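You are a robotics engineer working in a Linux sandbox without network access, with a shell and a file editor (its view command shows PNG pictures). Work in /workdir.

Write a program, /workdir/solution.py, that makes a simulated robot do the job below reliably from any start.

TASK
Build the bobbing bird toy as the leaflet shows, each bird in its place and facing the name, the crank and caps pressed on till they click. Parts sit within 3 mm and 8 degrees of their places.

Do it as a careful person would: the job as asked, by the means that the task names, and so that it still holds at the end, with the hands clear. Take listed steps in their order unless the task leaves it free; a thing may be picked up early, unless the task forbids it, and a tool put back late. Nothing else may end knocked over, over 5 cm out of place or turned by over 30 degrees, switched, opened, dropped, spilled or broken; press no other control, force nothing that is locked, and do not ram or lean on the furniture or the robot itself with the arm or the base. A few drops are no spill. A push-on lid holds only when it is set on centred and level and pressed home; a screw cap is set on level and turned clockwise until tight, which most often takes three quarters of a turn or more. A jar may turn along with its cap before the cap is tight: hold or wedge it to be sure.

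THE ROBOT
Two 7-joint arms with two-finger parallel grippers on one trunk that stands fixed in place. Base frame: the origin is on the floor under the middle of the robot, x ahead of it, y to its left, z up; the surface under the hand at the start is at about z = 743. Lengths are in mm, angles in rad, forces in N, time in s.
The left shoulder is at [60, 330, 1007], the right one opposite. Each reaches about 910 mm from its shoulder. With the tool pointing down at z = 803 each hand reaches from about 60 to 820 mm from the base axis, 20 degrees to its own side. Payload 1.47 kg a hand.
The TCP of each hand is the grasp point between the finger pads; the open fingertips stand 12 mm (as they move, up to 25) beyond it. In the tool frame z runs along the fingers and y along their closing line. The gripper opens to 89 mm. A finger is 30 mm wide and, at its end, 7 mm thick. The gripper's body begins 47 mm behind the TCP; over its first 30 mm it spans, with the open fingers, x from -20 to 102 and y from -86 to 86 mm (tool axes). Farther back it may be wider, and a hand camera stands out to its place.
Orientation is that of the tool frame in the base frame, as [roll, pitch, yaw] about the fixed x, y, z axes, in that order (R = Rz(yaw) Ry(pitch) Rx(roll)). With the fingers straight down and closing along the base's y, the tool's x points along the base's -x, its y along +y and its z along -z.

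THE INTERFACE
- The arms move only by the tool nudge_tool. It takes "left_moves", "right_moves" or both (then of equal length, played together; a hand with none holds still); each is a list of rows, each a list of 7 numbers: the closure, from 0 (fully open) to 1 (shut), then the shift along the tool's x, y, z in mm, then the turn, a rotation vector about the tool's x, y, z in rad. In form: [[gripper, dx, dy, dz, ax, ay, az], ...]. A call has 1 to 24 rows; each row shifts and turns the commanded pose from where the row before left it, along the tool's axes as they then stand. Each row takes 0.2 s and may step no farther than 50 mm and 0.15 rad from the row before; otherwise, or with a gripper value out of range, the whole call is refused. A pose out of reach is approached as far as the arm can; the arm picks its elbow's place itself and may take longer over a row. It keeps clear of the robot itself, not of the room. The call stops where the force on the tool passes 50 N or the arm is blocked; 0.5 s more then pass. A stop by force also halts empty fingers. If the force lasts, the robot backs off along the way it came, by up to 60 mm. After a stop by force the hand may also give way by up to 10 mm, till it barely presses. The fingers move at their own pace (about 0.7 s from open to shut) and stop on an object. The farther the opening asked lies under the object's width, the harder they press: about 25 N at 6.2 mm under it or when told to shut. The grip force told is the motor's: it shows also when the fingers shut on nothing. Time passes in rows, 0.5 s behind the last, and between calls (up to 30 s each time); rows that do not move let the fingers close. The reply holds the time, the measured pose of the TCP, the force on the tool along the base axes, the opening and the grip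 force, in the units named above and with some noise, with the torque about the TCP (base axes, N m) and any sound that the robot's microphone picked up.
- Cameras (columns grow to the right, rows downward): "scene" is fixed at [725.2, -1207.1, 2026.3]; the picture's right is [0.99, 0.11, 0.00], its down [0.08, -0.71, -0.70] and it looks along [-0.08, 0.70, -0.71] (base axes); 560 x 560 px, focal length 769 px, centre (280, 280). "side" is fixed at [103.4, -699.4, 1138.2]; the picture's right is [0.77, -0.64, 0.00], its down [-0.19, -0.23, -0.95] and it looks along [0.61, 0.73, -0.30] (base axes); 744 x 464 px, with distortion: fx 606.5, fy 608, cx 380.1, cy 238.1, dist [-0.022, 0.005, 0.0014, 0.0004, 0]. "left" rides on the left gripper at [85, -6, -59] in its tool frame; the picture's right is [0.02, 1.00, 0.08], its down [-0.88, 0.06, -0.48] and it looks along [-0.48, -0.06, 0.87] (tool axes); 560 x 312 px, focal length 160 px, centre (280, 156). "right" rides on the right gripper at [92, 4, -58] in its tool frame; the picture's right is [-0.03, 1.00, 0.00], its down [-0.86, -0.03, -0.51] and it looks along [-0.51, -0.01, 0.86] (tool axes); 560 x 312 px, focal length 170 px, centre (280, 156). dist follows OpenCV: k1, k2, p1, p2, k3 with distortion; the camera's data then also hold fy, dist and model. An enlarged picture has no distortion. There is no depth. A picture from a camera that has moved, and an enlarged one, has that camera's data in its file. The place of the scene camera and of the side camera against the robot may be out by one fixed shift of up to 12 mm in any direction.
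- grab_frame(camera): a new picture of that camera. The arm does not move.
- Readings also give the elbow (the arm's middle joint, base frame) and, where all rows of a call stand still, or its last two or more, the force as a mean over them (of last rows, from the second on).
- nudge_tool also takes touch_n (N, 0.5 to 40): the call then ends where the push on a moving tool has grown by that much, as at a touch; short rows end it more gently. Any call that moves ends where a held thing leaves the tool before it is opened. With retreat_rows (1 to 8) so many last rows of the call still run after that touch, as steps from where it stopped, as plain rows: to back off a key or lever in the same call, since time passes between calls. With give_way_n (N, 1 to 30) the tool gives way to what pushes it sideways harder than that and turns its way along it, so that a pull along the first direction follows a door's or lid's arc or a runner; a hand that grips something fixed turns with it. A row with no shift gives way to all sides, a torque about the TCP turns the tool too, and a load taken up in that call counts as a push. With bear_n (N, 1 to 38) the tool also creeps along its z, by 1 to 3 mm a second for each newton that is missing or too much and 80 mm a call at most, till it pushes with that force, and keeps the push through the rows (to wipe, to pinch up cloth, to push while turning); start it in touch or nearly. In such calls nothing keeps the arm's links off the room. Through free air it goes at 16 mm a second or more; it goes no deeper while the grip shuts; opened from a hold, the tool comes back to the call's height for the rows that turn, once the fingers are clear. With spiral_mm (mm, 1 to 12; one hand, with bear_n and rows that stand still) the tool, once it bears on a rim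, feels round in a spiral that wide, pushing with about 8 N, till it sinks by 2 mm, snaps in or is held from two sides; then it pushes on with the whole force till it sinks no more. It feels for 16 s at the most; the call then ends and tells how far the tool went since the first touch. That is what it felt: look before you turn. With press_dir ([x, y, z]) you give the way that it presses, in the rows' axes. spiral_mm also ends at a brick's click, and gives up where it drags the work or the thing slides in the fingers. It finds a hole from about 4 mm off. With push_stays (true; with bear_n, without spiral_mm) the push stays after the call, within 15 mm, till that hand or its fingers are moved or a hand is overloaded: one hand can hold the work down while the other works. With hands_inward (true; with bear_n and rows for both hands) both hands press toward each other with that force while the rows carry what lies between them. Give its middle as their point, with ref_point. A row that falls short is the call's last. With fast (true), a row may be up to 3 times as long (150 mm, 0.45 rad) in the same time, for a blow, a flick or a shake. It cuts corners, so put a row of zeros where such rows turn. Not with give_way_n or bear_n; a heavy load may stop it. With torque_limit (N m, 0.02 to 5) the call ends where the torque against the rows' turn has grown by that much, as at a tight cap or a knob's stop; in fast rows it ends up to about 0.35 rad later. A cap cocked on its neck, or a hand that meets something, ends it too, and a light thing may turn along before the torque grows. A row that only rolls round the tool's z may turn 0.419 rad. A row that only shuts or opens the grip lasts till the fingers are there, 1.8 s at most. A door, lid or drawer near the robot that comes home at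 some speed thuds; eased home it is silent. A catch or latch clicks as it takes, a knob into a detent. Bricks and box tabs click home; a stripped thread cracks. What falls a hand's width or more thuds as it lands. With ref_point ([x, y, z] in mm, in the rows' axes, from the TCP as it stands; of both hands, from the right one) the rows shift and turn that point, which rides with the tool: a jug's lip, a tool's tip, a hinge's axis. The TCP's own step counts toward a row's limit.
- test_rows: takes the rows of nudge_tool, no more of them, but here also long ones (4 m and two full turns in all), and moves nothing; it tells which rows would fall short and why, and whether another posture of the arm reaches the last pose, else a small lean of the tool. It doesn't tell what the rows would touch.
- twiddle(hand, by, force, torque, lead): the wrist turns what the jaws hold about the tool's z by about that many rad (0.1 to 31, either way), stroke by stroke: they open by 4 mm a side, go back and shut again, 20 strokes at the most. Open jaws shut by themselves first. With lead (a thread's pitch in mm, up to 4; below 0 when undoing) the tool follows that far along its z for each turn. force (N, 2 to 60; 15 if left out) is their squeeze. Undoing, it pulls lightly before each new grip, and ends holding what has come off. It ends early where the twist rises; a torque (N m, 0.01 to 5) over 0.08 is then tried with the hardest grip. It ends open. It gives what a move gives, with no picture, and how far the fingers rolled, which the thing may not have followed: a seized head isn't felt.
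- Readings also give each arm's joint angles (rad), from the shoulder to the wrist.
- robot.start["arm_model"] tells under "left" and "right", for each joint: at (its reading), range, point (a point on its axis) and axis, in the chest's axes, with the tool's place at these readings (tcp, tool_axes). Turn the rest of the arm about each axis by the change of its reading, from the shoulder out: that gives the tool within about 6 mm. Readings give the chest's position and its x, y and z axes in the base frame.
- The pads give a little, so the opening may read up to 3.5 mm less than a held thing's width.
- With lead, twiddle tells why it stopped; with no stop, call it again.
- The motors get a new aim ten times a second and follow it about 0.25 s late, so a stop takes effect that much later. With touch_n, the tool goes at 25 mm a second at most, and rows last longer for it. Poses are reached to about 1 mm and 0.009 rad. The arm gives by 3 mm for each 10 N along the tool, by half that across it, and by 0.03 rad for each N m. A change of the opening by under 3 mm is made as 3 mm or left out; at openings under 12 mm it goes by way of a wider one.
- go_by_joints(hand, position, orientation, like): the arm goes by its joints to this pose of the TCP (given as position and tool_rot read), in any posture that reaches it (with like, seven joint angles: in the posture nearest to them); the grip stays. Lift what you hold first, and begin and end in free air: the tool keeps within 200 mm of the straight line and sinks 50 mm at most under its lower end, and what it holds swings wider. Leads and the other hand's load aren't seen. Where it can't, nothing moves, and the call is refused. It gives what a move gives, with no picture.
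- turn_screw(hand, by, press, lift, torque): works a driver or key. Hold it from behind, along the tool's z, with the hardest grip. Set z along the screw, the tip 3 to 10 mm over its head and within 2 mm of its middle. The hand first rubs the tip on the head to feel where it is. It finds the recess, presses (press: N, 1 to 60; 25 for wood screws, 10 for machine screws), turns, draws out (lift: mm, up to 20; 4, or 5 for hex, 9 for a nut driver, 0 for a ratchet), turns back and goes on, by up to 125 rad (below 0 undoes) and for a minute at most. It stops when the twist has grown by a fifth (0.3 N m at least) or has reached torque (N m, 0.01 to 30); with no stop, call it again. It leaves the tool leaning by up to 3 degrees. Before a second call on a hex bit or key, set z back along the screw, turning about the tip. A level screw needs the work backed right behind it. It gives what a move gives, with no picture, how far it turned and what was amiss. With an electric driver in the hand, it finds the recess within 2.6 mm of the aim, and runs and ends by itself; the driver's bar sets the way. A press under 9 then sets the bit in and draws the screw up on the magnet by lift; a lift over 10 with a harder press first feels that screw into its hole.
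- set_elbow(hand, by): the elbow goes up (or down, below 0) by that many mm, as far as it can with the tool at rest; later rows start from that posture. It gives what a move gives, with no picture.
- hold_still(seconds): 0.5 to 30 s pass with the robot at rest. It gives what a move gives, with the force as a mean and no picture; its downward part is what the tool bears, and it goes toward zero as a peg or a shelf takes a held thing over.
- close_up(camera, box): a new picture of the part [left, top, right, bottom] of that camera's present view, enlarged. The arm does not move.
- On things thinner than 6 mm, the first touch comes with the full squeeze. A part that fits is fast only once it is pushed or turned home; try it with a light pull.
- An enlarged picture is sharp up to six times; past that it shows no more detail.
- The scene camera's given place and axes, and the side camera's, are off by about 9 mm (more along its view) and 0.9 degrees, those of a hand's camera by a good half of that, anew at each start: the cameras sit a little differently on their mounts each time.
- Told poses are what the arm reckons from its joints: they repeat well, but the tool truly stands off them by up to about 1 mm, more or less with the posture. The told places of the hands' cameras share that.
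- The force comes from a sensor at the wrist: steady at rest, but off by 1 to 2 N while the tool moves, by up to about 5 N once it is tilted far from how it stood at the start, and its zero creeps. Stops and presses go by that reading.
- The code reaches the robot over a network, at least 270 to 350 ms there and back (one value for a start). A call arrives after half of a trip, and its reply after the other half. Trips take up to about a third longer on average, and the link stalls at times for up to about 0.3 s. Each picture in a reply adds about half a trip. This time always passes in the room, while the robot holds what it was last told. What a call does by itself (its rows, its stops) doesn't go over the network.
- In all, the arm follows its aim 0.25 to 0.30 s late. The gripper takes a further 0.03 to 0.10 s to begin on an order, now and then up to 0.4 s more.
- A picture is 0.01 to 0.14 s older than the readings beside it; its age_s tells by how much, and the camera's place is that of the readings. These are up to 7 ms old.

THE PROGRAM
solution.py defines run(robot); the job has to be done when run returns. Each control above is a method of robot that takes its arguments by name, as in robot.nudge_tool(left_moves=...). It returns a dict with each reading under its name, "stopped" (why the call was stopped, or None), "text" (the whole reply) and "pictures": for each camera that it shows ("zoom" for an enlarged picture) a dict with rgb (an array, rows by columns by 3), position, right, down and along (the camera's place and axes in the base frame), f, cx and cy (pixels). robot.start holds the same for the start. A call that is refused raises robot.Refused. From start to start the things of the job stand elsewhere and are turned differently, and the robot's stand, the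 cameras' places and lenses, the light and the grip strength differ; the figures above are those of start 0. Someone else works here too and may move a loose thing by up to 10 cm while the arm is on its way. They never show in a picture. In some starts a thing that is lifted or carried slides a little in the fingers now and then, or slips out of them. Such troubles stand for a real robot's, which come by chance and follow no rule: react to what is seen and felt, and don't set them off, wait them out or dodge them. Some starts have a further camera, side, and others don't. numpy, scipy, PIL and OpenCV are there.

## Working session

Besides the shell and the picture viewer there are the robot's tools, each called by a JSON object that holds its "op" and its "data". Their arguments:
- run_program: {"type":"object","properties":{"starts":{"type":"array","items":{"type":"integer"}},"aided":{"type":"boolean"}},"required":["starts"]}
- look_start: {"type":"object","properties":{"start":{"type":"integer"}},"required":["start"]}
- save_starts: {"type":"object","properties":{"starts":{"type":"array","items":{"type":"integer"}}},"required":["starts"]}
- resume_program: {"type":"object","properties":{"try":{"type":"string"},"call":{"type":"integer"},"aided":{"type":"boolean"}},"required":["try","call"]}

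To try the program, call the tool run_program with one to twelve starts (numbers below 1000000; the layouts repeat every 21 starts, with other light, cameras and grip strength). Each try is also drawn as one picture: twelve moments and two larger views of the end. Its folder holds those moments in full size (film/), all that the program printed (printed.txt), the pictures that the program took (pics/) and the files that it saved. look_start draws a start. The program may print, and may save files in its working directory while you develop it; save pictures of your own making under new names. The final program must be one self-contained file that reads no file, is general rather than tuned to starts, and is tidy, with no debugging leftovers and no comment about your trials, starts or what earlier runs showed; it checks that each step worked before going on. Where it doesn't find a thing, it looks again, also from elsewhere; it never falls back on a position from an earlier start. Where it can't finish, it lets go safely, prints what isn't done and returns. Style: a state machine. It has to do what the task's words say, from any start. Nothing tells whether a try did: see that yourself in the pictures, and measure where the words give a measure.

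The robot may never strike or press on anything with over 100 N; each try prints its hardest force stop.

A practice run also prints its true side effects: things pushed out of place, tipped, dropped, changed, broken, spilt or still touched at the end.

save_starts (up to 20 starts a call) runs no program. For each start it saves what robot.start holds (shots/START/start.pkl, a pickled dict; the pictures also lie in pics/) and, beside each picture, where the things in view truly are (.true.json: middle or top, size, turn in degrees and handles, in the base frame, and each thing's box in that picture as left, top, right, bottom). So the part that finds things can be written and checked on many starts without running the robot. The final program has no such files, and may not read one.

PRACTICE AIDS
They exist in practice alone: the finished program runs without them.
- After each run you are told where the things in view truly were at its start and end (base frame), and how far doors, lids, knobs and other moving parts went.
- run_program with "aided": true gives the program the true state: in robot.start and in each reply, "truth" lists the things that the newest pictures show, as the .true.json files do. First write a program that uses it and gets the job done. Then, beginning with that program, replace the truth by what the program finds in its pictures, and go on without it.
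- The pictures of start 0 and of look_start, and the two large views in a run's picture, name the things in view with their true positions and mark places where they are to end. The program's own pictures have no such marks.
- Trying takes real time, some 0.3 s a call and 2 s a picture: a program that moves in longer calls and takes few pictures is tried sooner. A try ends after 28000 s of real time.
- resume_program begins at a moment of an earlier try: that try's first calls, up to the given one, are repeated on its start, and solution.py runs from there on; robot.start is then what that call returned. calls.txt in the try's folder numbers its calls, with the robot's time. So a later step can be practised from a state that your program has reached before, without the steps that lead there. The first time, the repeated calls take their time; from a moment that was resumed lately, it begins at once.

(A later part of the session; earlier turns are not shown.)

```bash
cd /workdir && free -m && nproc && wc -l src/*.py dev/* && ls runs | tail -20 && ps aux --sort=-%mem | head -5
```

```text
               total        used        free      shared  buff/cache   available
Mem:            3984         328        3698          13         164        3656
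Swap:              0           0           0
2
    80 src/a_geom.py
   146 src/b_shape.py
   145 src/c_parts.py
   219 src/d_vision.py
   233 src/e_arm.py
   179 src/f_bench.py
   240 src/g_sight.py
   230 src/h_plan.py
   520 src/i_job.py
    58 dev/arm0.py
    64 dev/ba.py
     1 dev/build.sh
    76 dev/collect.py
    52 dev/collect2.py
     4 dev/ed.py
    83 dev/env.py
    45 dev/m_bird.py
    37 dev/m_frame.py
    16 dev/m_hand.py
    43 dev/m_rest.py
    16 dev/mont.py
    24 dev/ortho.py
    52 dev/record.py
    75 dev/shapefit.py
     2 dev/show.sh
    25 dev/truth.py
  2665 total
008_start53
008_start54
008_start56
008_start60
008_start62
009_start14
009_start20
009_start4
010_start14
010_start23
010_start26
010_start4
011_start0
011_start1
011_start12
011_start14
011_start23
011_start26
011_start28
011_start31
USER       PID %CPU %MEM    VSZ   RSS TTY      STAT START   TIME COMMAND
root         1  0.4  0.3  65504 13260 ?        S<Ll 07:46   0:44 /process_api --firecracker-init --addr 0.0.0.0:2024 --max-ws-buffer-size 32768 --block-local-connections --log-vsock-port 5002 --control-vsock-port 5001 --listen-vsock-port 2024 --tcp-readiness-only --auth-required
agent    11101  0.0  0.1   7112  4232 ?        R    10:18   0:00 ps aux --sort=-%mem
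agent      450  0.0  0.0   6184  3644 ?        Ss   07:46   0:00 bash /dev/fd/3
```

```bash
cd /workdir && cat src/a_geom.py src/b_shape.py src/c_parts.py
```

```text
import itertools
from collections import Counter, namedtuple
from enum import Enum, auto

import cv2
import numpy as np
from scipy.optimize import least_squares, linprog
from scipy.spatial import ConvexHull
from scipy.spatial.transform import Rotation

# --------------------------------------------------------------------------- geometry

X, Y, Z = np.eye(3)


def unit(v):
    v = np.asarray(v, float)
    return v / np.maximum(np.linalg.norm(v, axis=-1, keepdims=True), 1e-12)


def norm(v):
    return np.linalg.norm(v, axis=-1)


def dot(a, b):
    return np.sum(a * b, axis=-1)


def shift(x=0.0, y=0.0, z=0.0):
    T = np.eye(4)
    T[:3, 3] = x, y, z
    return T


def turn(rotvec, about=(0, 0, 0)):
    """The rigid motion that turns by a rotation vector about a point."""
    T = np.eye(4)
    T[:3, :3] = cv2.Rodrigues(np.asarray(rotvec, float))[0]
    T[:3, 3] = about - T[:3, :3] @ about
    return T


def frames(origin, x_axis, z_axis):
    """Poses (one or many) from their origin and their x and z axes."""
    origin, x_axis, z_axis = np.broadcast_arrays(origin, x_axis, z_axis)
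    T = np.zeros(origin.shape[:-1] + (4, 4))
    T[..., :3, :] = np.stack([x_axis, np.cross(z_axis, x_axis), z_axis, origin], -1)
    T[..., 3, 3] = 1
    return T


def inv(T):
    return np.linalg.inv(T)


def apply(T, points):
    """Points moved by a pose, or by each of many poses."""
    origin = T[:3, 3] if T.ndim == 2 else T[..., None, :3, 3]
    return np.asarray(points, float) @ np.swapaxes(T[..., :3, :3], -1, -2) + origin


def rotvec(T):
    return Rotation.from_matrix(T[..., :3, :3]).as_rotvec()


def angle_between(a, b):
    return np.arccos(np.clip(dot(unit(a), unit(b)), -1, 1))


def wrap(angle):
    return (angle + np.pi) % (2 * np.pi) - np.pi


def swing(a, b):
    """The rotation vector of the shortest turn from direction a to direction b."""
    axis = np.cross(a, b)
    if norm(axis) < 1e-9:
        axis = np.cross(a, X if abs(a[0]) < 0.9 else Y)
    return unit(axis) * angle_between(a, b)


# --------------------------------------------------------------------------- shapes


class Solid:
    """A convex piece of a part: the hull of some corners, in one paint."""

    def __init__(self, corners, paint=None):
        self.corners = np.asarray(corners, float)
        self.paint = paint
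        self.hull = ConvexHull(self.corners)
        self.planes = np.unique(self.hull.equations.round(4), axis=0)
        self.centre = (self.corners.min(0) + self.corners.max(0)) / 2
        self.radius = norm(self.corners - self.centre).max()

    def moved(self, T):
        return Solid(apply(T, self.corners), self.paint)

    def distance(self, points):
        """How far points lie outside the solid, at least; below 0 inside."""
        return (points @ self.planes[:, :3].T + self.planes[:, 3]).max(-1)

    def hides(self, points, eye, margin):
        rays, towards = points - eye, self.centre - eye
        hidden = towards @ towards - (rays @ towards) ** 2 / dot(rays, rays) < (self.radius + 2 * abs(margin)) ** 2
        if hidden.any():
            slope = rays[hidden] @ self.planes[:, :3].T + 1e-12
            cut = (margin - self.planes[:, :3] @ eye - self.planes[:, 3]) / slope
            enter, leave = np.where(slope < 0, cut, 0).max(1), np.where(slope > 0, cut, 1).min(1, initial=1)
            hidden[hidden] = (0 < enter) & (enter < leave)
        return hidden

    def edge_samples(self, step):
        """Rows of point, direction, the normals of both faces and the length stood for."""
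        rows, hull = [], self.hull
        for face, neighbours in enumerate(hull.neighbors):
            for corner, other in enumerate(neighbours):
                first, second = hull.equations[face, :3], hull.equations[other, :3]
                if other > face and first @ second < 0.9999:
                    a, b = self.corners[np.delete(hull.simplices[face], corner)]
                    rows += line_samples(a, b, first, second, step)
        return rows

    def skin_samples(self, step):
        """Points spread over the faces, with the faces' normals."""
        triangles = self.corners[self.hull.simplices]
        areas = norm(np.cross(triangles[:, 1] - triangles[:, 0], triangles[:, 2] - triangles[:, 0])) / 2
        count = int(areas.sum() / step ** 2) + 1
        k = np.arange(count) + 0.5
        face = np.searchsorted(np.cumsum(areas), k * areas.sum() / count)
        u, v = np.sqrt(k * 0.7548777 % 1), k * 0.5698403 % 1
        points = np.einsum("nk,nkd->nd", np.c_[1 - u, u * (1 - v), u * v], triangles[face])
        return points, self.hull.equations[face, :3]


def line_samples(a, b, first, second, step):
    length = np.linalg.norm(b - a)
    count = max(int(round(length / step)), 1)
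    return [[*(a + (b - a) * (k + 0.5) / count), *((b - a) / length), *first, *second, length / count]
            for k in range(count)]


def box(xs, ys, zs, paint=None):
    return Solid(list(itertools.product(xs, ys, zs)), paint)


def ring(radius, z, x=0.0, y=0.0, sides=32):
    angles = (np.arange(sides) + 0.5) * 2 * np.pi / sides
    return np.c_[x + radius * np.cos(angles), y + radius * np.sin(angles), np.full(sides, z)]


def lathe(profile, paint, x=0.0, y=0.0, sides=32):
    """A turned piece round an upright axis, from pairs of radius and height."""
    return Solid(np.vstack([ring(radius, z, x, y, sides) for radius, z in profile]), paint)


class Bulk:
    """The room that some solids take up."""

    def __init__(self, solids):
        self.solids = solids
        corners = np.vstack([solid.corners for solid in solids])
        self.corners = corners[ConvexHull(corners).vertices]
        self.centre = (corners.min(0) + corners.max(0)) / 2
        self.radius = norm(corners - self.centre).max()

    def distance(self, points, but=None):
        distances = [solid.distance(points) for solid in self.solids if solid is not but]
        return np.min(distances + [np.full(points.shape[:-1], 1e3)], axis=0)

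    def hides(self, points, eye, margin):
        """Whether a solid, grown by a margin, lies between each point and the eye."""
        hidden = norm(np.cross(unit(points - eye), self.centre - eye)) < self.radius + 2 * abs(margin)
        if hidden.any():
            hidden[hidden] = np.any([solid.hides(points[hidden], eye, margin) for solid in self.solids], axis=0)
        return hidden


class Shape(Bulk):
    """A form to be seen: convex solids, and the rims of holes as (corners, normal of the face)."""

    def __init__(self, solids, rims=(), step=2.0, scale=1.0):
        solids = [Solid(solid.corners * scale, solid.paint) for solid in solids]
        rims = [(loop * scale, normal) for loop, normal in rims]
        super().__init__(solids)
        edges, skin, normals, paints = [], [], [], []
        for solid in solids:
            edges.append(self.open_edges(solid, step))
            points, facing = solid.skin_samples(1.5 * step)
            outside = self.distance(points, solid) > 0.1
            skin.append(points[outside])
            normals.append(facing[outside])
            paints += [solid.paint] * outside.sum()
        for loop, normal in rims:
            for a, b in zip(loop, np.roll(loop, 1, 0)):
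                edges.append(line_samples(a, b, normal, np.zeros(3), step))
        edges = np.vstack(edges)
        self.points, self.tangents, self.first, self.second = np.split(edges[:, :12], 4, axis=1)
        self.lengths = edges[:, 12]
        self.skin, self.normals, self.paints = np.vstack(skin), np.vstack(normals), np.array(paints)

    def open_edges(self, solid, step):
        """A solid's edges that are not buried; where it joins another, that one's face carries on."""
        rows = np.array(solid.edge_samples(step))
        rows = rows[self.distance(rows[:, :3], solid) > -0.1]
        points, faces = rows[:, :3], (rows[:, 6:9].copy(), rows[:, 9:12].copy())
        for column, (joint, face) in ((6, faces), (9, faces[::-1])):
            cosine = dot(face, joint)[:, None]
            within = points - 0.4 * unit(face - joint * cosine) + 0.05 * joint
            beyond = points + 0.4 * unit(joint - face * cosine)
            for other in self.solids:
                if other is not solid:
                    buried = other.distance(within) < 0
                    nearest = (beyond[buried] @ other.planes[:, :3].T + other.planes[:, 3]).argmax(1)
                    rows[buried, column:column + 3] = other.planes[nearest, :3]
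        return rows

    def seen_edges(self, eye):
        """The edge samples that show from an eye (in the part's axes), and their weights."""
        first, second = dot(self.first, eye - self.points) > 0, dot(self.second, eye - self.points) > 0
        outline = first != second
        crease = first & second & (dot(self.first, self.second) < 0.6)
        index = np.flatnonzero(outline | crease)
        index = index[~self.hides(self.points[index], eye, -0.15)]
        return index, np.where(outline[index], 1.0, 0.4)


# --------------------------------------------------------------------------- the kit
# Sizes in mm; the whole kit may be some percent larger or smaller, which is measured.
# Toy axes: x along the frame toward the crank, y from the name toward the pins, z up.

BOARD_HALF, BOARD_THICKNESS = np.array([156.1, 351.4]), 11.5
POST_INNER, POST_OUTER, POST_HALF, POST_TOP = 76.14, 89.88, 29.28, 69.8
PIN_X, PIN_Y, PIN_TOP = 82.95, 19.5, 98.3
SHAFT_RADIUS, SHAFT_Z, SHOULDER, STUB_END = 5.75, 44.05, 94.64, 103.44
CAM_PITCH, CAM_RADIUS, CAM_THROW = 48.82, 15.31, 2.92
CAM_PHASES = np.radians([90, 210, 330])
DECK_HALF, DECK_HEIGHT = np.array([92.5, 27.1]), 17.2
CRANK_RADIUS, CRANK_THICKNESS = 19.44, 12.68
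CAP_RADIUS, CAP_HEIGHT = 8.62, 19.35
ROD_HALF, ROD_LENGTH = 4.89, 58.4
BIRD_HALF, SOCKET_DEPTH = 11.6, 11.0
DECK_Z, CAP_Z, ROD_Z = 70.3, 88.3, 60.4  # their undersides in the toy; a rod's at half stroke


def frame_shape(scale):
    plate = [(1.4, 1.4, 1.45), (0, 1.4, 2.85), (1.4, 0, 2.85), (0, 1.4, 14.2), (1.4, 0, 14.2), (1.4, 1.4, 15.6)]
    solids = [Solid([(a * (97.36 - dx), b * (41.26 - dy), z)
                     for a in (-1, 1) for b in (-1, 1) for dx, dy, z in plate], "wood")]
    prong = [(POST_HALF, 15.6), (POST_HALF, POST_TOP), (8.64, POST_TOP), (6.31, 64.4), (6.31, 15.6)]
    for end in (-1, 1):
        xs = (end * POST_INNER, end * POST_OUTER)
        solids.append(box(xs, (-8, 8), (15.6, SHAFT_Z - SHAFT_RADIUS), "wood"))
        solids += [Solid([(x, side * y, z) for x in xs for y, z in prong], "wood") for side in (-1, 1)]
        solids.append(lathe([(3.9, POST_TOP), (3.9, PIN_TOP - 1.3), (2.6, PIN_TOP)], "pale", end * PIN_X, PIN_Y, 20))
    return Shape(solids, (), 3.0, scale)


def shaft_shape(scale):
    """Along z, the stub for the crank at its upper end."""
    solids = [lathe([(4.75, -95.64), (SHAFT_RADIUS, -SHOULDER), (SHAFT_RADIUS, SHOULDER)], "pale", sides=20),
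              lathe([(3.68, SHOULDER), (3.68, STUB_END - 1), (2.68, STUB_END)], "pale", sides=16)]
    solids += [lathe([(9.4, end * 69.81), (9.4, end * 74.27)], "dark", sides=24) for end in (-1, 1)]
    for z, phase in zip((-CAM_PITCH, 0, CAM_PITCH), CAM_PHASES):
        solids.append(lathe([(CAM_RADIUS, z - 6.65), (CAM_RADIUS, z + 6.65)], "red",
                            CAM_THROW * np.cos(phase), CAM_THROW * np.sin(phase)))
    return Shape(solids, (), 2.5, scale)


def deck_shape(scale):
    rims = []
    for z, normal in ((0, -Z), (DECK_HEIGHT, Z)):
        rims += [(ring(5.26 * 2 ** 0.5, z, x, 0, 4), normal) for x in (-CAM_PITCH, 0, CAM_PITCH)]
        rims += [(ring(4.22, z, x, PIN_Y, 20), normal) for x in (-PIN_X, PIN_X)]
    return Shape([box(*np.outer(DECK_HALF, (-1, 1)), (0, DECK_HEIGHT), "dark")], rims, 2.0, scale)


def crank_shape(scale):
    """The hole faces -z; the knob stands toward -y."""
    radius, thick = CRANK_RADIUS, CRANK_THICKNESS
    solids = [lathe([(radius - 1, 0), (radius, 1), (radius, thick - 1), (radius - 1, thick)], "dark", sides=48),
              lathe([(2.9, thick), (3.1, 16.5)], "red", 0, -12.6, 16),
              lathe([(3.1, 16.5), (4.77, 19.8), (4.77, 26.9), (3.6, 28.1)], "red", 0, -12.6, 20)]
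    return Shape(solids, [(ring(4.3, 0, sides=16), -Z)], 1.5, scale)


def cap_shape(scale):
    profile = [(CAP_RADIUS, 0), (CAP_RADIUS, 11.24), (7.44, 15), (4.66, 17.8), (2, CAP_HEIGHT)]
    return Shape([lathe(profile, "brown")], [(ring(4.3, 0, sides=16), -Z)], 1.0, scale)


def rod_shape(scale):
    wide, narrow = ROD_HALF * 2 ** 0.5, (ROD_HALF - 1.16) * 2 ** 0.5
    profile = [(narrow, 0), (wide, 1.17), (wide, ROD_LENGTH - 1.17), (narrow, ROD_LENGTH)]
    return Shape([lathe(profile, "pale", sides=4)], (), 1.2, scale)


def bird_shape(scale, paint):
    """The beak points along -y. Sections are given as place, height, half width and half height."""
    def loft(sections, colour):
        angles = np.arange(12) * np.pi / 6
        rings = [np.c_[a * np.cos(angles), np.full(12, y), z + b * np.sin(angles)] for y, z, a, b in sections]
        return [Solid(np.vstack(pair), colour) for pair in zip(rings, rings[1:])]

    beak = [(-34.1, 38.75, 0.4, 0.4), (-25.3, 38.75, 1.85, 1.95)]
    body = [(-25.3, 39.0, 2.3, 2.8), (-24.0, 38.65, 5.54, 6.27), (-18.7, 39.0, 8.12, 8.3), (-11.8, 35.6, 10.4, 12.8),
            (-4.0, 28.4, 11.7, 16.7), (5.9, 25.3, 11.4, 14.4), (15.4, 26.3, 8.44, 9.87), (23.3, 30.3, 5.27, 4.28)]
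    tail = [body[-1], (38.75, 40.1, 6.5, 1.74)]
    socket = lathe([(10.2, 0), (10.2, 14.2), (8.5, 16)], paint, sides=24)
    return Shape(loft(beak, "wood") + loft(body, paint) + loft(tail, "brown") + [socket], (), 1.5, scale)


def mat_shape(scale):
    corners = np.array([(-1, -1, 0), (1, -1, 0), (1, 1, 0), (-1, 1, 0)]) * [*(BOARD_HALF - 2.5), 0]
    return Shape([Solid(np.vstack([corners, (0, 0, -1)]), "mat")], (), 8.0, scale)


def fixtures_shape(scale):
    """What is built onto the board (x away from the robot): rod block, shaft rests, crank tray, pegs."""
    solids = [box((58.7, 87.7), (170, 312), (0, 15.6), "wood"), box((-87, -48), (-212, -190), (0, 7), "wood")]
    for y in (-84.5, 85.5):
        solids += [box(xs, (y - 4.8, y + 4.8), (0, top), "wood")
                   for xs, top in (((73.7, 102.8), 17.5), ((73.7, 81.2), 25), ((95.3, 102.8), 25))]
    solids += [box((54, 63), (y - 4.5, y + 4.5), (0, 6), "wood") for y in (-176, -239, -302.5)]
    return Shape(solids, (), 2.5, scale)



# How each paint differs from the mat in log(red / green) and log(green / blue), and how widely that varies.
TINTS = {"green": (-0.09, 0.40, 0.07, 0.14), "red": (0.74, 0.0, 0.15, 0.18), "pale": (0.20, 0.09, 0.06, 0.08),
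         "brown": (0.45, 0.18, 0.11, 0.15), "dark": (0.35, 0.0, 0.09, 0.11), "wood": (0.34, 0.28, 0.10, 0.15)}
BIRD_NAMES = {"red": "red bird", "pale": "white bird", "green": "green bird"}


def spins(axis, count, about=(0, 0, 0)):
    return np.array([turn(axis * 2 * np.pi * k / count, np.asarray(about, float)) for k in range(count)])


class Part:
    """One part of the kit: its form, the ways it can lie, where it is and where it belongs."""

    def __init__(self, kind, scale, paint=None):
        self.kind, self.name = kind, BIRD_NAMES.get(paint, kind)
        self.pose = self.in_hand = None
        self.twins = np.eye(4)[None]
        if kind == "frame":
            self.shape, self.paint, self.undersides = frame_shape(scale), "wood", [-Z]
        elif kind == "camshaft":
            self.shape, self.paint, self.undersides = shaft_shape(scale), "red", [-Y, X, Y, -X]
        elif kind == "crank":
            self.shape, self.paint = crank_shape(scale), "dark"
            self.undersides = [-Y, -Z, unit((0, 0.5, 0.87)), X, -X, Y]
        elif kind == "deck":
            self.shape, self.paint, self.undersides = deck_shape(scale), "dark", [-Z, -Y, Y]
            self.twins = spins(Y, 2, self.shape.centre)
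        elif kind == "cap":
            self.shape, self.paint, self.undersides = cap_shape(scale), "brown", [-Z, X, Z]
            self.twins = spins(Z, 24)
        elif kind == "rod":
            self.shape, self.paint, self.undersides = rod_shape(scale), "pale", [-Z, X]
            self.twins = (spins(Y, 2, self.shape.centre)[:, None] @ spins(Z, 4)).reshape(-1, 4, 4)
        else:
            self.shape, self.paint, self.undersides = bird_shape(scale, paint), paint, [-Z, X, -X]

    def lying(self, underside):
        """Its distinct poses on that side, with its middle over the origin."""
        pose = turn(swing(underside, -Z))
        middle = apply(pose, self.shape.centre)
        pose = shift(-middle[0], -middle[1], -apply(pose, self.shape.corners)[:, 2].min()) @ pose
        alike = np.sum(self.twins[:, :3, :3] @ underside @ underside > 0.999)
        return headings(pose, np.arange(0, 360 / alike, 5 if self.shape.radius > 60 else 15))
```

```bash
cd /workdir && cat src/d_vision.py
```

```text
# --------------------------------------------------------------------------- pictures


def camera_pose(data):
    """The camera's pose as a picture's data tell it."""
    along = unit(data["along"])
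    return frames(data["position"], unit(np.cross(data["down"], along)), along)


class Picture:
    """One picture, with its camera's pose and the bodies that may hide something in it."""

    def __init__(self, data, pose, screens=(), mat_tint=0.0):
        self.pose, self.screens, self.mat_tint = pose, list(screens), mat_tint
        self.f, self.centre = data["f"], np.array([data["cx"], data["cy"]]) - 0.5
        self.rgb = np.asarray(data["rgb"], np.float32) / 255
        self.size = np.array(self.rgb.shape[1::-1])
        self.lab = cv2.GaussianBlur(cv2.cvtColor(self.rgb, cv2.COLOR_RGB2Lab), (0, 0), 0.7)
        self.lab *= np.float32([1, 1.5, 1.5])
        self.edge_maps = {}

    @property
    def eye(self):
        return self.pose[:3, 3]

    def project(self, points):
        local = (points - self.eye) @ self.pose[:3, :3]
        return self.centre + self.f * local[..., :2] / np.maximum(local[..., 2:], 1e-3)

    def holds(self, pixels, border=2):
        return np.all((pixels >= border) & (pixels <= self.size - 1 - border), axis=-1)

    def pixels_per_mm(self, point):
        return self.f / max((point - self.eye) @ self.pose[:3, 2], 1.0)

    def shows(self, points, screens=(), margin=0.5):
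        """Whether points lie in the picture and nothing known stands before them."""
        seen = self.holds(self.project(points))
        for shape, pose in self.screens + list(screens):
            back = inv(pose)
            seen[seen] = ~shape.hides(apply(back, points[seen]), apply(back, self.eye), margin)
        return seen

    def tints(self, points):
        return -np.diff(np.log(sample(self.rgb, self.project(points)) + 0.02), axis=-1)

    def painted(self, points, tints):
        """How well (0 to 1) the colours seen at some points agree with a paint, or each with its own."""
        tints = np.asarray(tints)
        return 1 / (1 + (norm((self.tints(points) - self.mat_tint - tints[..., :2]) / tints[..., 2:]) / 2.4) ** 6)

    def edge_map(self, reach):
        """For each of eight directions, how clear an edge runs within reach (pixels) of each pixel."""
        reach = int(np.clip(round(reach), 1, 12))
        if reach not in self.edge_maps:
            dx, dy = (cv2.Sobel(self.lab, cv2.CV_32F, *order, scale=1 / 8) for order in ((1, 0), (0, 1)))
            even, odd = dot(dy, dy) - dot(dx, dx), -2 * dot(dx, dy)
            slope, doubled = np.hypot(even, odd) ** 0.5, np.arctan2(odd, even)
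            clarity = np.clip(1.3 * (slope - 0.7) / (slope + 1.5), 0, 1)
            disc = cv2.getStructuringElement(cv2.MORPH_ELLIPSE, (2 * reach + 1, 2 * reach + 1))
            layers = []
            for angle in np.arange(8, dtype=np.float32) * np.float32(np.pi / 4):
                layer = clarity * np.clip(2.5 * np.cos(doubled - angle) - 1.2, 0, 1)
                layers.append(np.uint8(200 * cv2.blur(cv2.dilate(layer, disc), (reach | 1, reach | 1)) + 55 * layer))
            self.edge_maps[reach] = np.array(layers)
        return self.edge_maps[reach]


def sample(image, pixels):
    """An image's values between its pixels, for an array of pixels of any form."""
    flat = pixels.reshape(-1, 2).astype(np.float32)
    padded = np.zeros((len(flat) // 1024 + 1, 1024, 2), np.float32)
    padded.reshape(-1, 2)[:len(flat)] = flat
    values = cv2.remap(image, padded, None, cv2.INTER_LINEAR, borderMode=cv2.BORDER_REPLICATE)
    return values.reshape((-1,) + image.shape[2:])[:len(flat)].reshape(pixels.shape[:-1] + image.shape[2:])


class Outline:
    """The edges of a posed shape that a picture should show, and the picture's edges near them."""

    PEAKS = 3

    def __init__(self, picture, shape, pose, screens=()):
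        index, weights = shape.seen_edges(apply(inv(pose), picture.eye))
        world = apply(pose, shape.points[index])
        seen = picture.shows(world, screens)
        self.picture, self.index, world = picture, index[seen], world[seen]
        self.points = shape.points[self.index]
        self.pixels = picture.project(world)
        along = picture.project(world + 0.1 * shape.tangents[self.index] @ pose[:3, :3].T) - self.pixels
        self.along = unit(along)
        self.across = self.along[:, ::-1] * [1, -1]
        self.weights = weights[seen] * shape.lengths[self.index] * norm(along) * 10

    def find_edges(self, reach):
        """Notes the clearest edges of the same direction within reach (pixels) of each sample."""
        steps = np.arange(-int(reach) - 2, int(reach) + 3)
        grid = (self.pixels[:, None, None] + self.across[:, None, None] * steps[:, None]
                + self.along[:, None, None] * np.array([-1.5, 0, 1.5])[:, None, None])
        colours = sample(self.picture.lab, grid)
        profile = colours.mean(1)
        slope = norm(profile[:, 2:] - profile[:, :-2]) / 2
        askew = norm(colours[:, 2, 2:-2] - colours[:, 0, 2:-2]) / 3
        before, here, after = slope[:, :-2], slope[:, 1:-1], slope[:, 2:]
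        peak = (here > before) & (here >= after) & (askew < 0.6 * here)
        offsets = steps[2:-2] + 0.5 * (before - after) / np.minimum(before - 2 * here + after, -1e-6)
        strength = np.where(peak, np.maximum(here - 0.7, 0) / (here + 1.5), 0)
        best = np.argsort(-strength, axis=1)[:, :self.PEAKS]
        self.strength = np.take_along_axis(strength, best, 1)
        self.offsets = np.where(self.strength > 0, np.take_along_axis(offsets, best, 1), 0)
        return self

    def moved_by(self, pose):
        """How far (pixels) each sample moves across its edge when the shape takes this pose."""
        return dot(self.picture.project(apply(pose, self.points)) - self.pixels, self.across)

    def misses(self, moved, spread):
        """The distance from each moved sample to its likeliest edge, and how likely that edge is."""
        gaps = self.offsets - moved[..., None]
        belief = self.strength / (1 + (gaps / spread) ** 2) ** 2
        best = belief.argmax(-1)[..., None]
        return np.take_along_axis(gaps, best, -1)[..., 0], np.take_along_axis(belief, best, -1)[..., 0]


def fit_edges(pictures, shape, place, doubts, reaches, screens=(), slack=0.3):
    """Finds the values x for which the shape, posed by place(x, picture), lies on the pictures' edges.

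    doubts tell how far each value may stray from 0, reaches (mm) how far edges are sought round by
    round, and slack (mm) how far a camera may stand off its place. Returns x, and for each picture
    the share of the outline that was found.
    """
    n = len(doubts)
    doubts = np.r_[doubts, np.full(3 * len(pictures), slack)]
    x = np.zeros(len(doubts))

    def posed(values, k):
        return shift(*values[n + 3 * k:n + 3 * k + 3]) @ place(values[:n], pictures[k])

    for reach in reaches:
        views = []
        for k, picture in enumerate(pictures):
            pose = posed(x, k)
            zoom = picture.pixels_per_mm(apply(pose, shape.centre))
            outline = Outline(picture, shape, pose, screens).find_edges(max(reach * zoom, 2.5))
            slopes = np.zeros((len(outline.points), len(x)))
            for j in [*range(n), *range(n + 3 * k, n + 3 * k + 3)]:
                slopes[:, j] = outline.moved_by(posed(x + 1e-4 * np.eye(len(x))[j], k)) / 1e-4
            views.append((outline, slopes, max(reach * zoom / 2, 0.8)))
        step = np.zeros(len(x))
        for _ in range(6):
            matrix, pull = np.diag(doubts ** -2.0), -x / doubts ** 2
            for outline, slopes, spread in views:
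                moved = slopes @ step
                gaps, belief = outline.misses(moved, spread)
                weights = 0.3 * belief * outline.weights / spread ** 2
                matrix += slopes.T @ (slopes * weights[:, None])
                pull += slopes.T @ (weights * (gaps + moved))
            step = np.linalg.solve(matrix, pull)
        x += step
    found = [np.sum(outline.weights * np.minimum(outline.misses(slopes @ step, 2 * spread)[1] / 0.4, 1))
             / max(outline.weights.sum(), 20) for outline, slopes, spread in views]
    return x[:n], np.array(found)


def nudged(pose, x, about):
    """A pose shifted by x[:3] and turned by x[3:6] about a point given in its own axes."""
    return shift(*x[:3]) @ turn(x[3:6], apply(pose, about)) @ pose



def match_edges(picture, shape, poses, spots, reach, count=64):
    """How much of the shape's outline a picture has, for each pose shifted to each of some nearby spots."""
    middle = spots.mean(0)
    layers = picture.edge_map(reach * picture.pixels_per_mm(middle))
    shifts = np.float32((spots - middle) @ picture.pose[:3, :3])
    scores = np.zeros((len(poses), len(spots)))
    for k, pose in enumerate(inv(picture.pose) @ shift(*middle) @ poses):
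        index, weights = shape.seen_edges(inv(pose)[:3, 3])
        points, tangents = apply(pose, shape.points[index]), shape.tangents[index] @ pose[:3, :3].T
        along = tangents[:, :2] - points[:, :2] * tangents[:, 2:] / points[:, 2:]
        run = np.cumsum(weights * shape.lengths[index] * norm(along))
        picked = np.searchsorted(run, (np.arange(count) + 0.5) * run[-1] / count)
        direction = np.round(np.arctan2(along[picked, 1], along[picked, 0]) * 8 / np.pi).astype(int) % 8
        x, y, z = np.float32(points[picked]).T[:, None] + shifts.T[..., None]
        columns = np.clip(picture.f * x / z + (picture.centre[0] + 0.5), 0, picture.size[0] - 1).astype(int)
        rows = np.clip(picture.f * y / z + (picture.centre[1] + 0.5), 0, picture.size[1] - 1).astype(int)
        scores[k] = layers[direction, rows, columns].mean(1) / 255
    return scores


def search(pictures, shape, poses, spots, reach, screens=(), count=1):
    """The likeliest distinct placings of a shape: one of the poses, shifted to one of the spots."""
    scores, views = np.zeros((len(poses), len(spots))), np.full(len(spots), 0.3)
    cells = np.unique(spots[:, :2] // (40 * reach), axis=0, return_inverse=True)[1].ravel()
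    middles = spots + apply(poses, shape.centre[None]).mean(0)
    for picture in pictures:
        seen = picture.shows(middles, screens)
        views += seen
        for cell in np.unique(cells[seen]):
            chosen = seen & (cells == cell)
            scores[:, chosen] += match_edges(picture, shape, poses, spots[chosen], reach)
    best, found = scores.max(0, initial=0) / views, []
    while len(found) < count and best.max(initial=0) > 0:
        k = best.argmax()
        found.append((best[k], shift(*spots[k]) @ poses[scores[:, k].argmax()]))
        best[norm(spots - spots[k]) < 4 * reach] = 0
    return found


def grid(xs, ys, step, z=0.0):
    """Points spread over a level rectangle."""
    x, y = np.mgrid[xs[0]:xs[1] + 1e-6:step, ys[0]:ys[1] + 1e-6:step].reshape(2, -1)
    return np.c_[x, y, np.full(len(x), z)]


def headings(pose, degrees):
    """A pose turned about the upright through the origin by each of some angles."""
    return np.array([turn(Z * angle) @ pose for angle in np.radians(degrees)])
```

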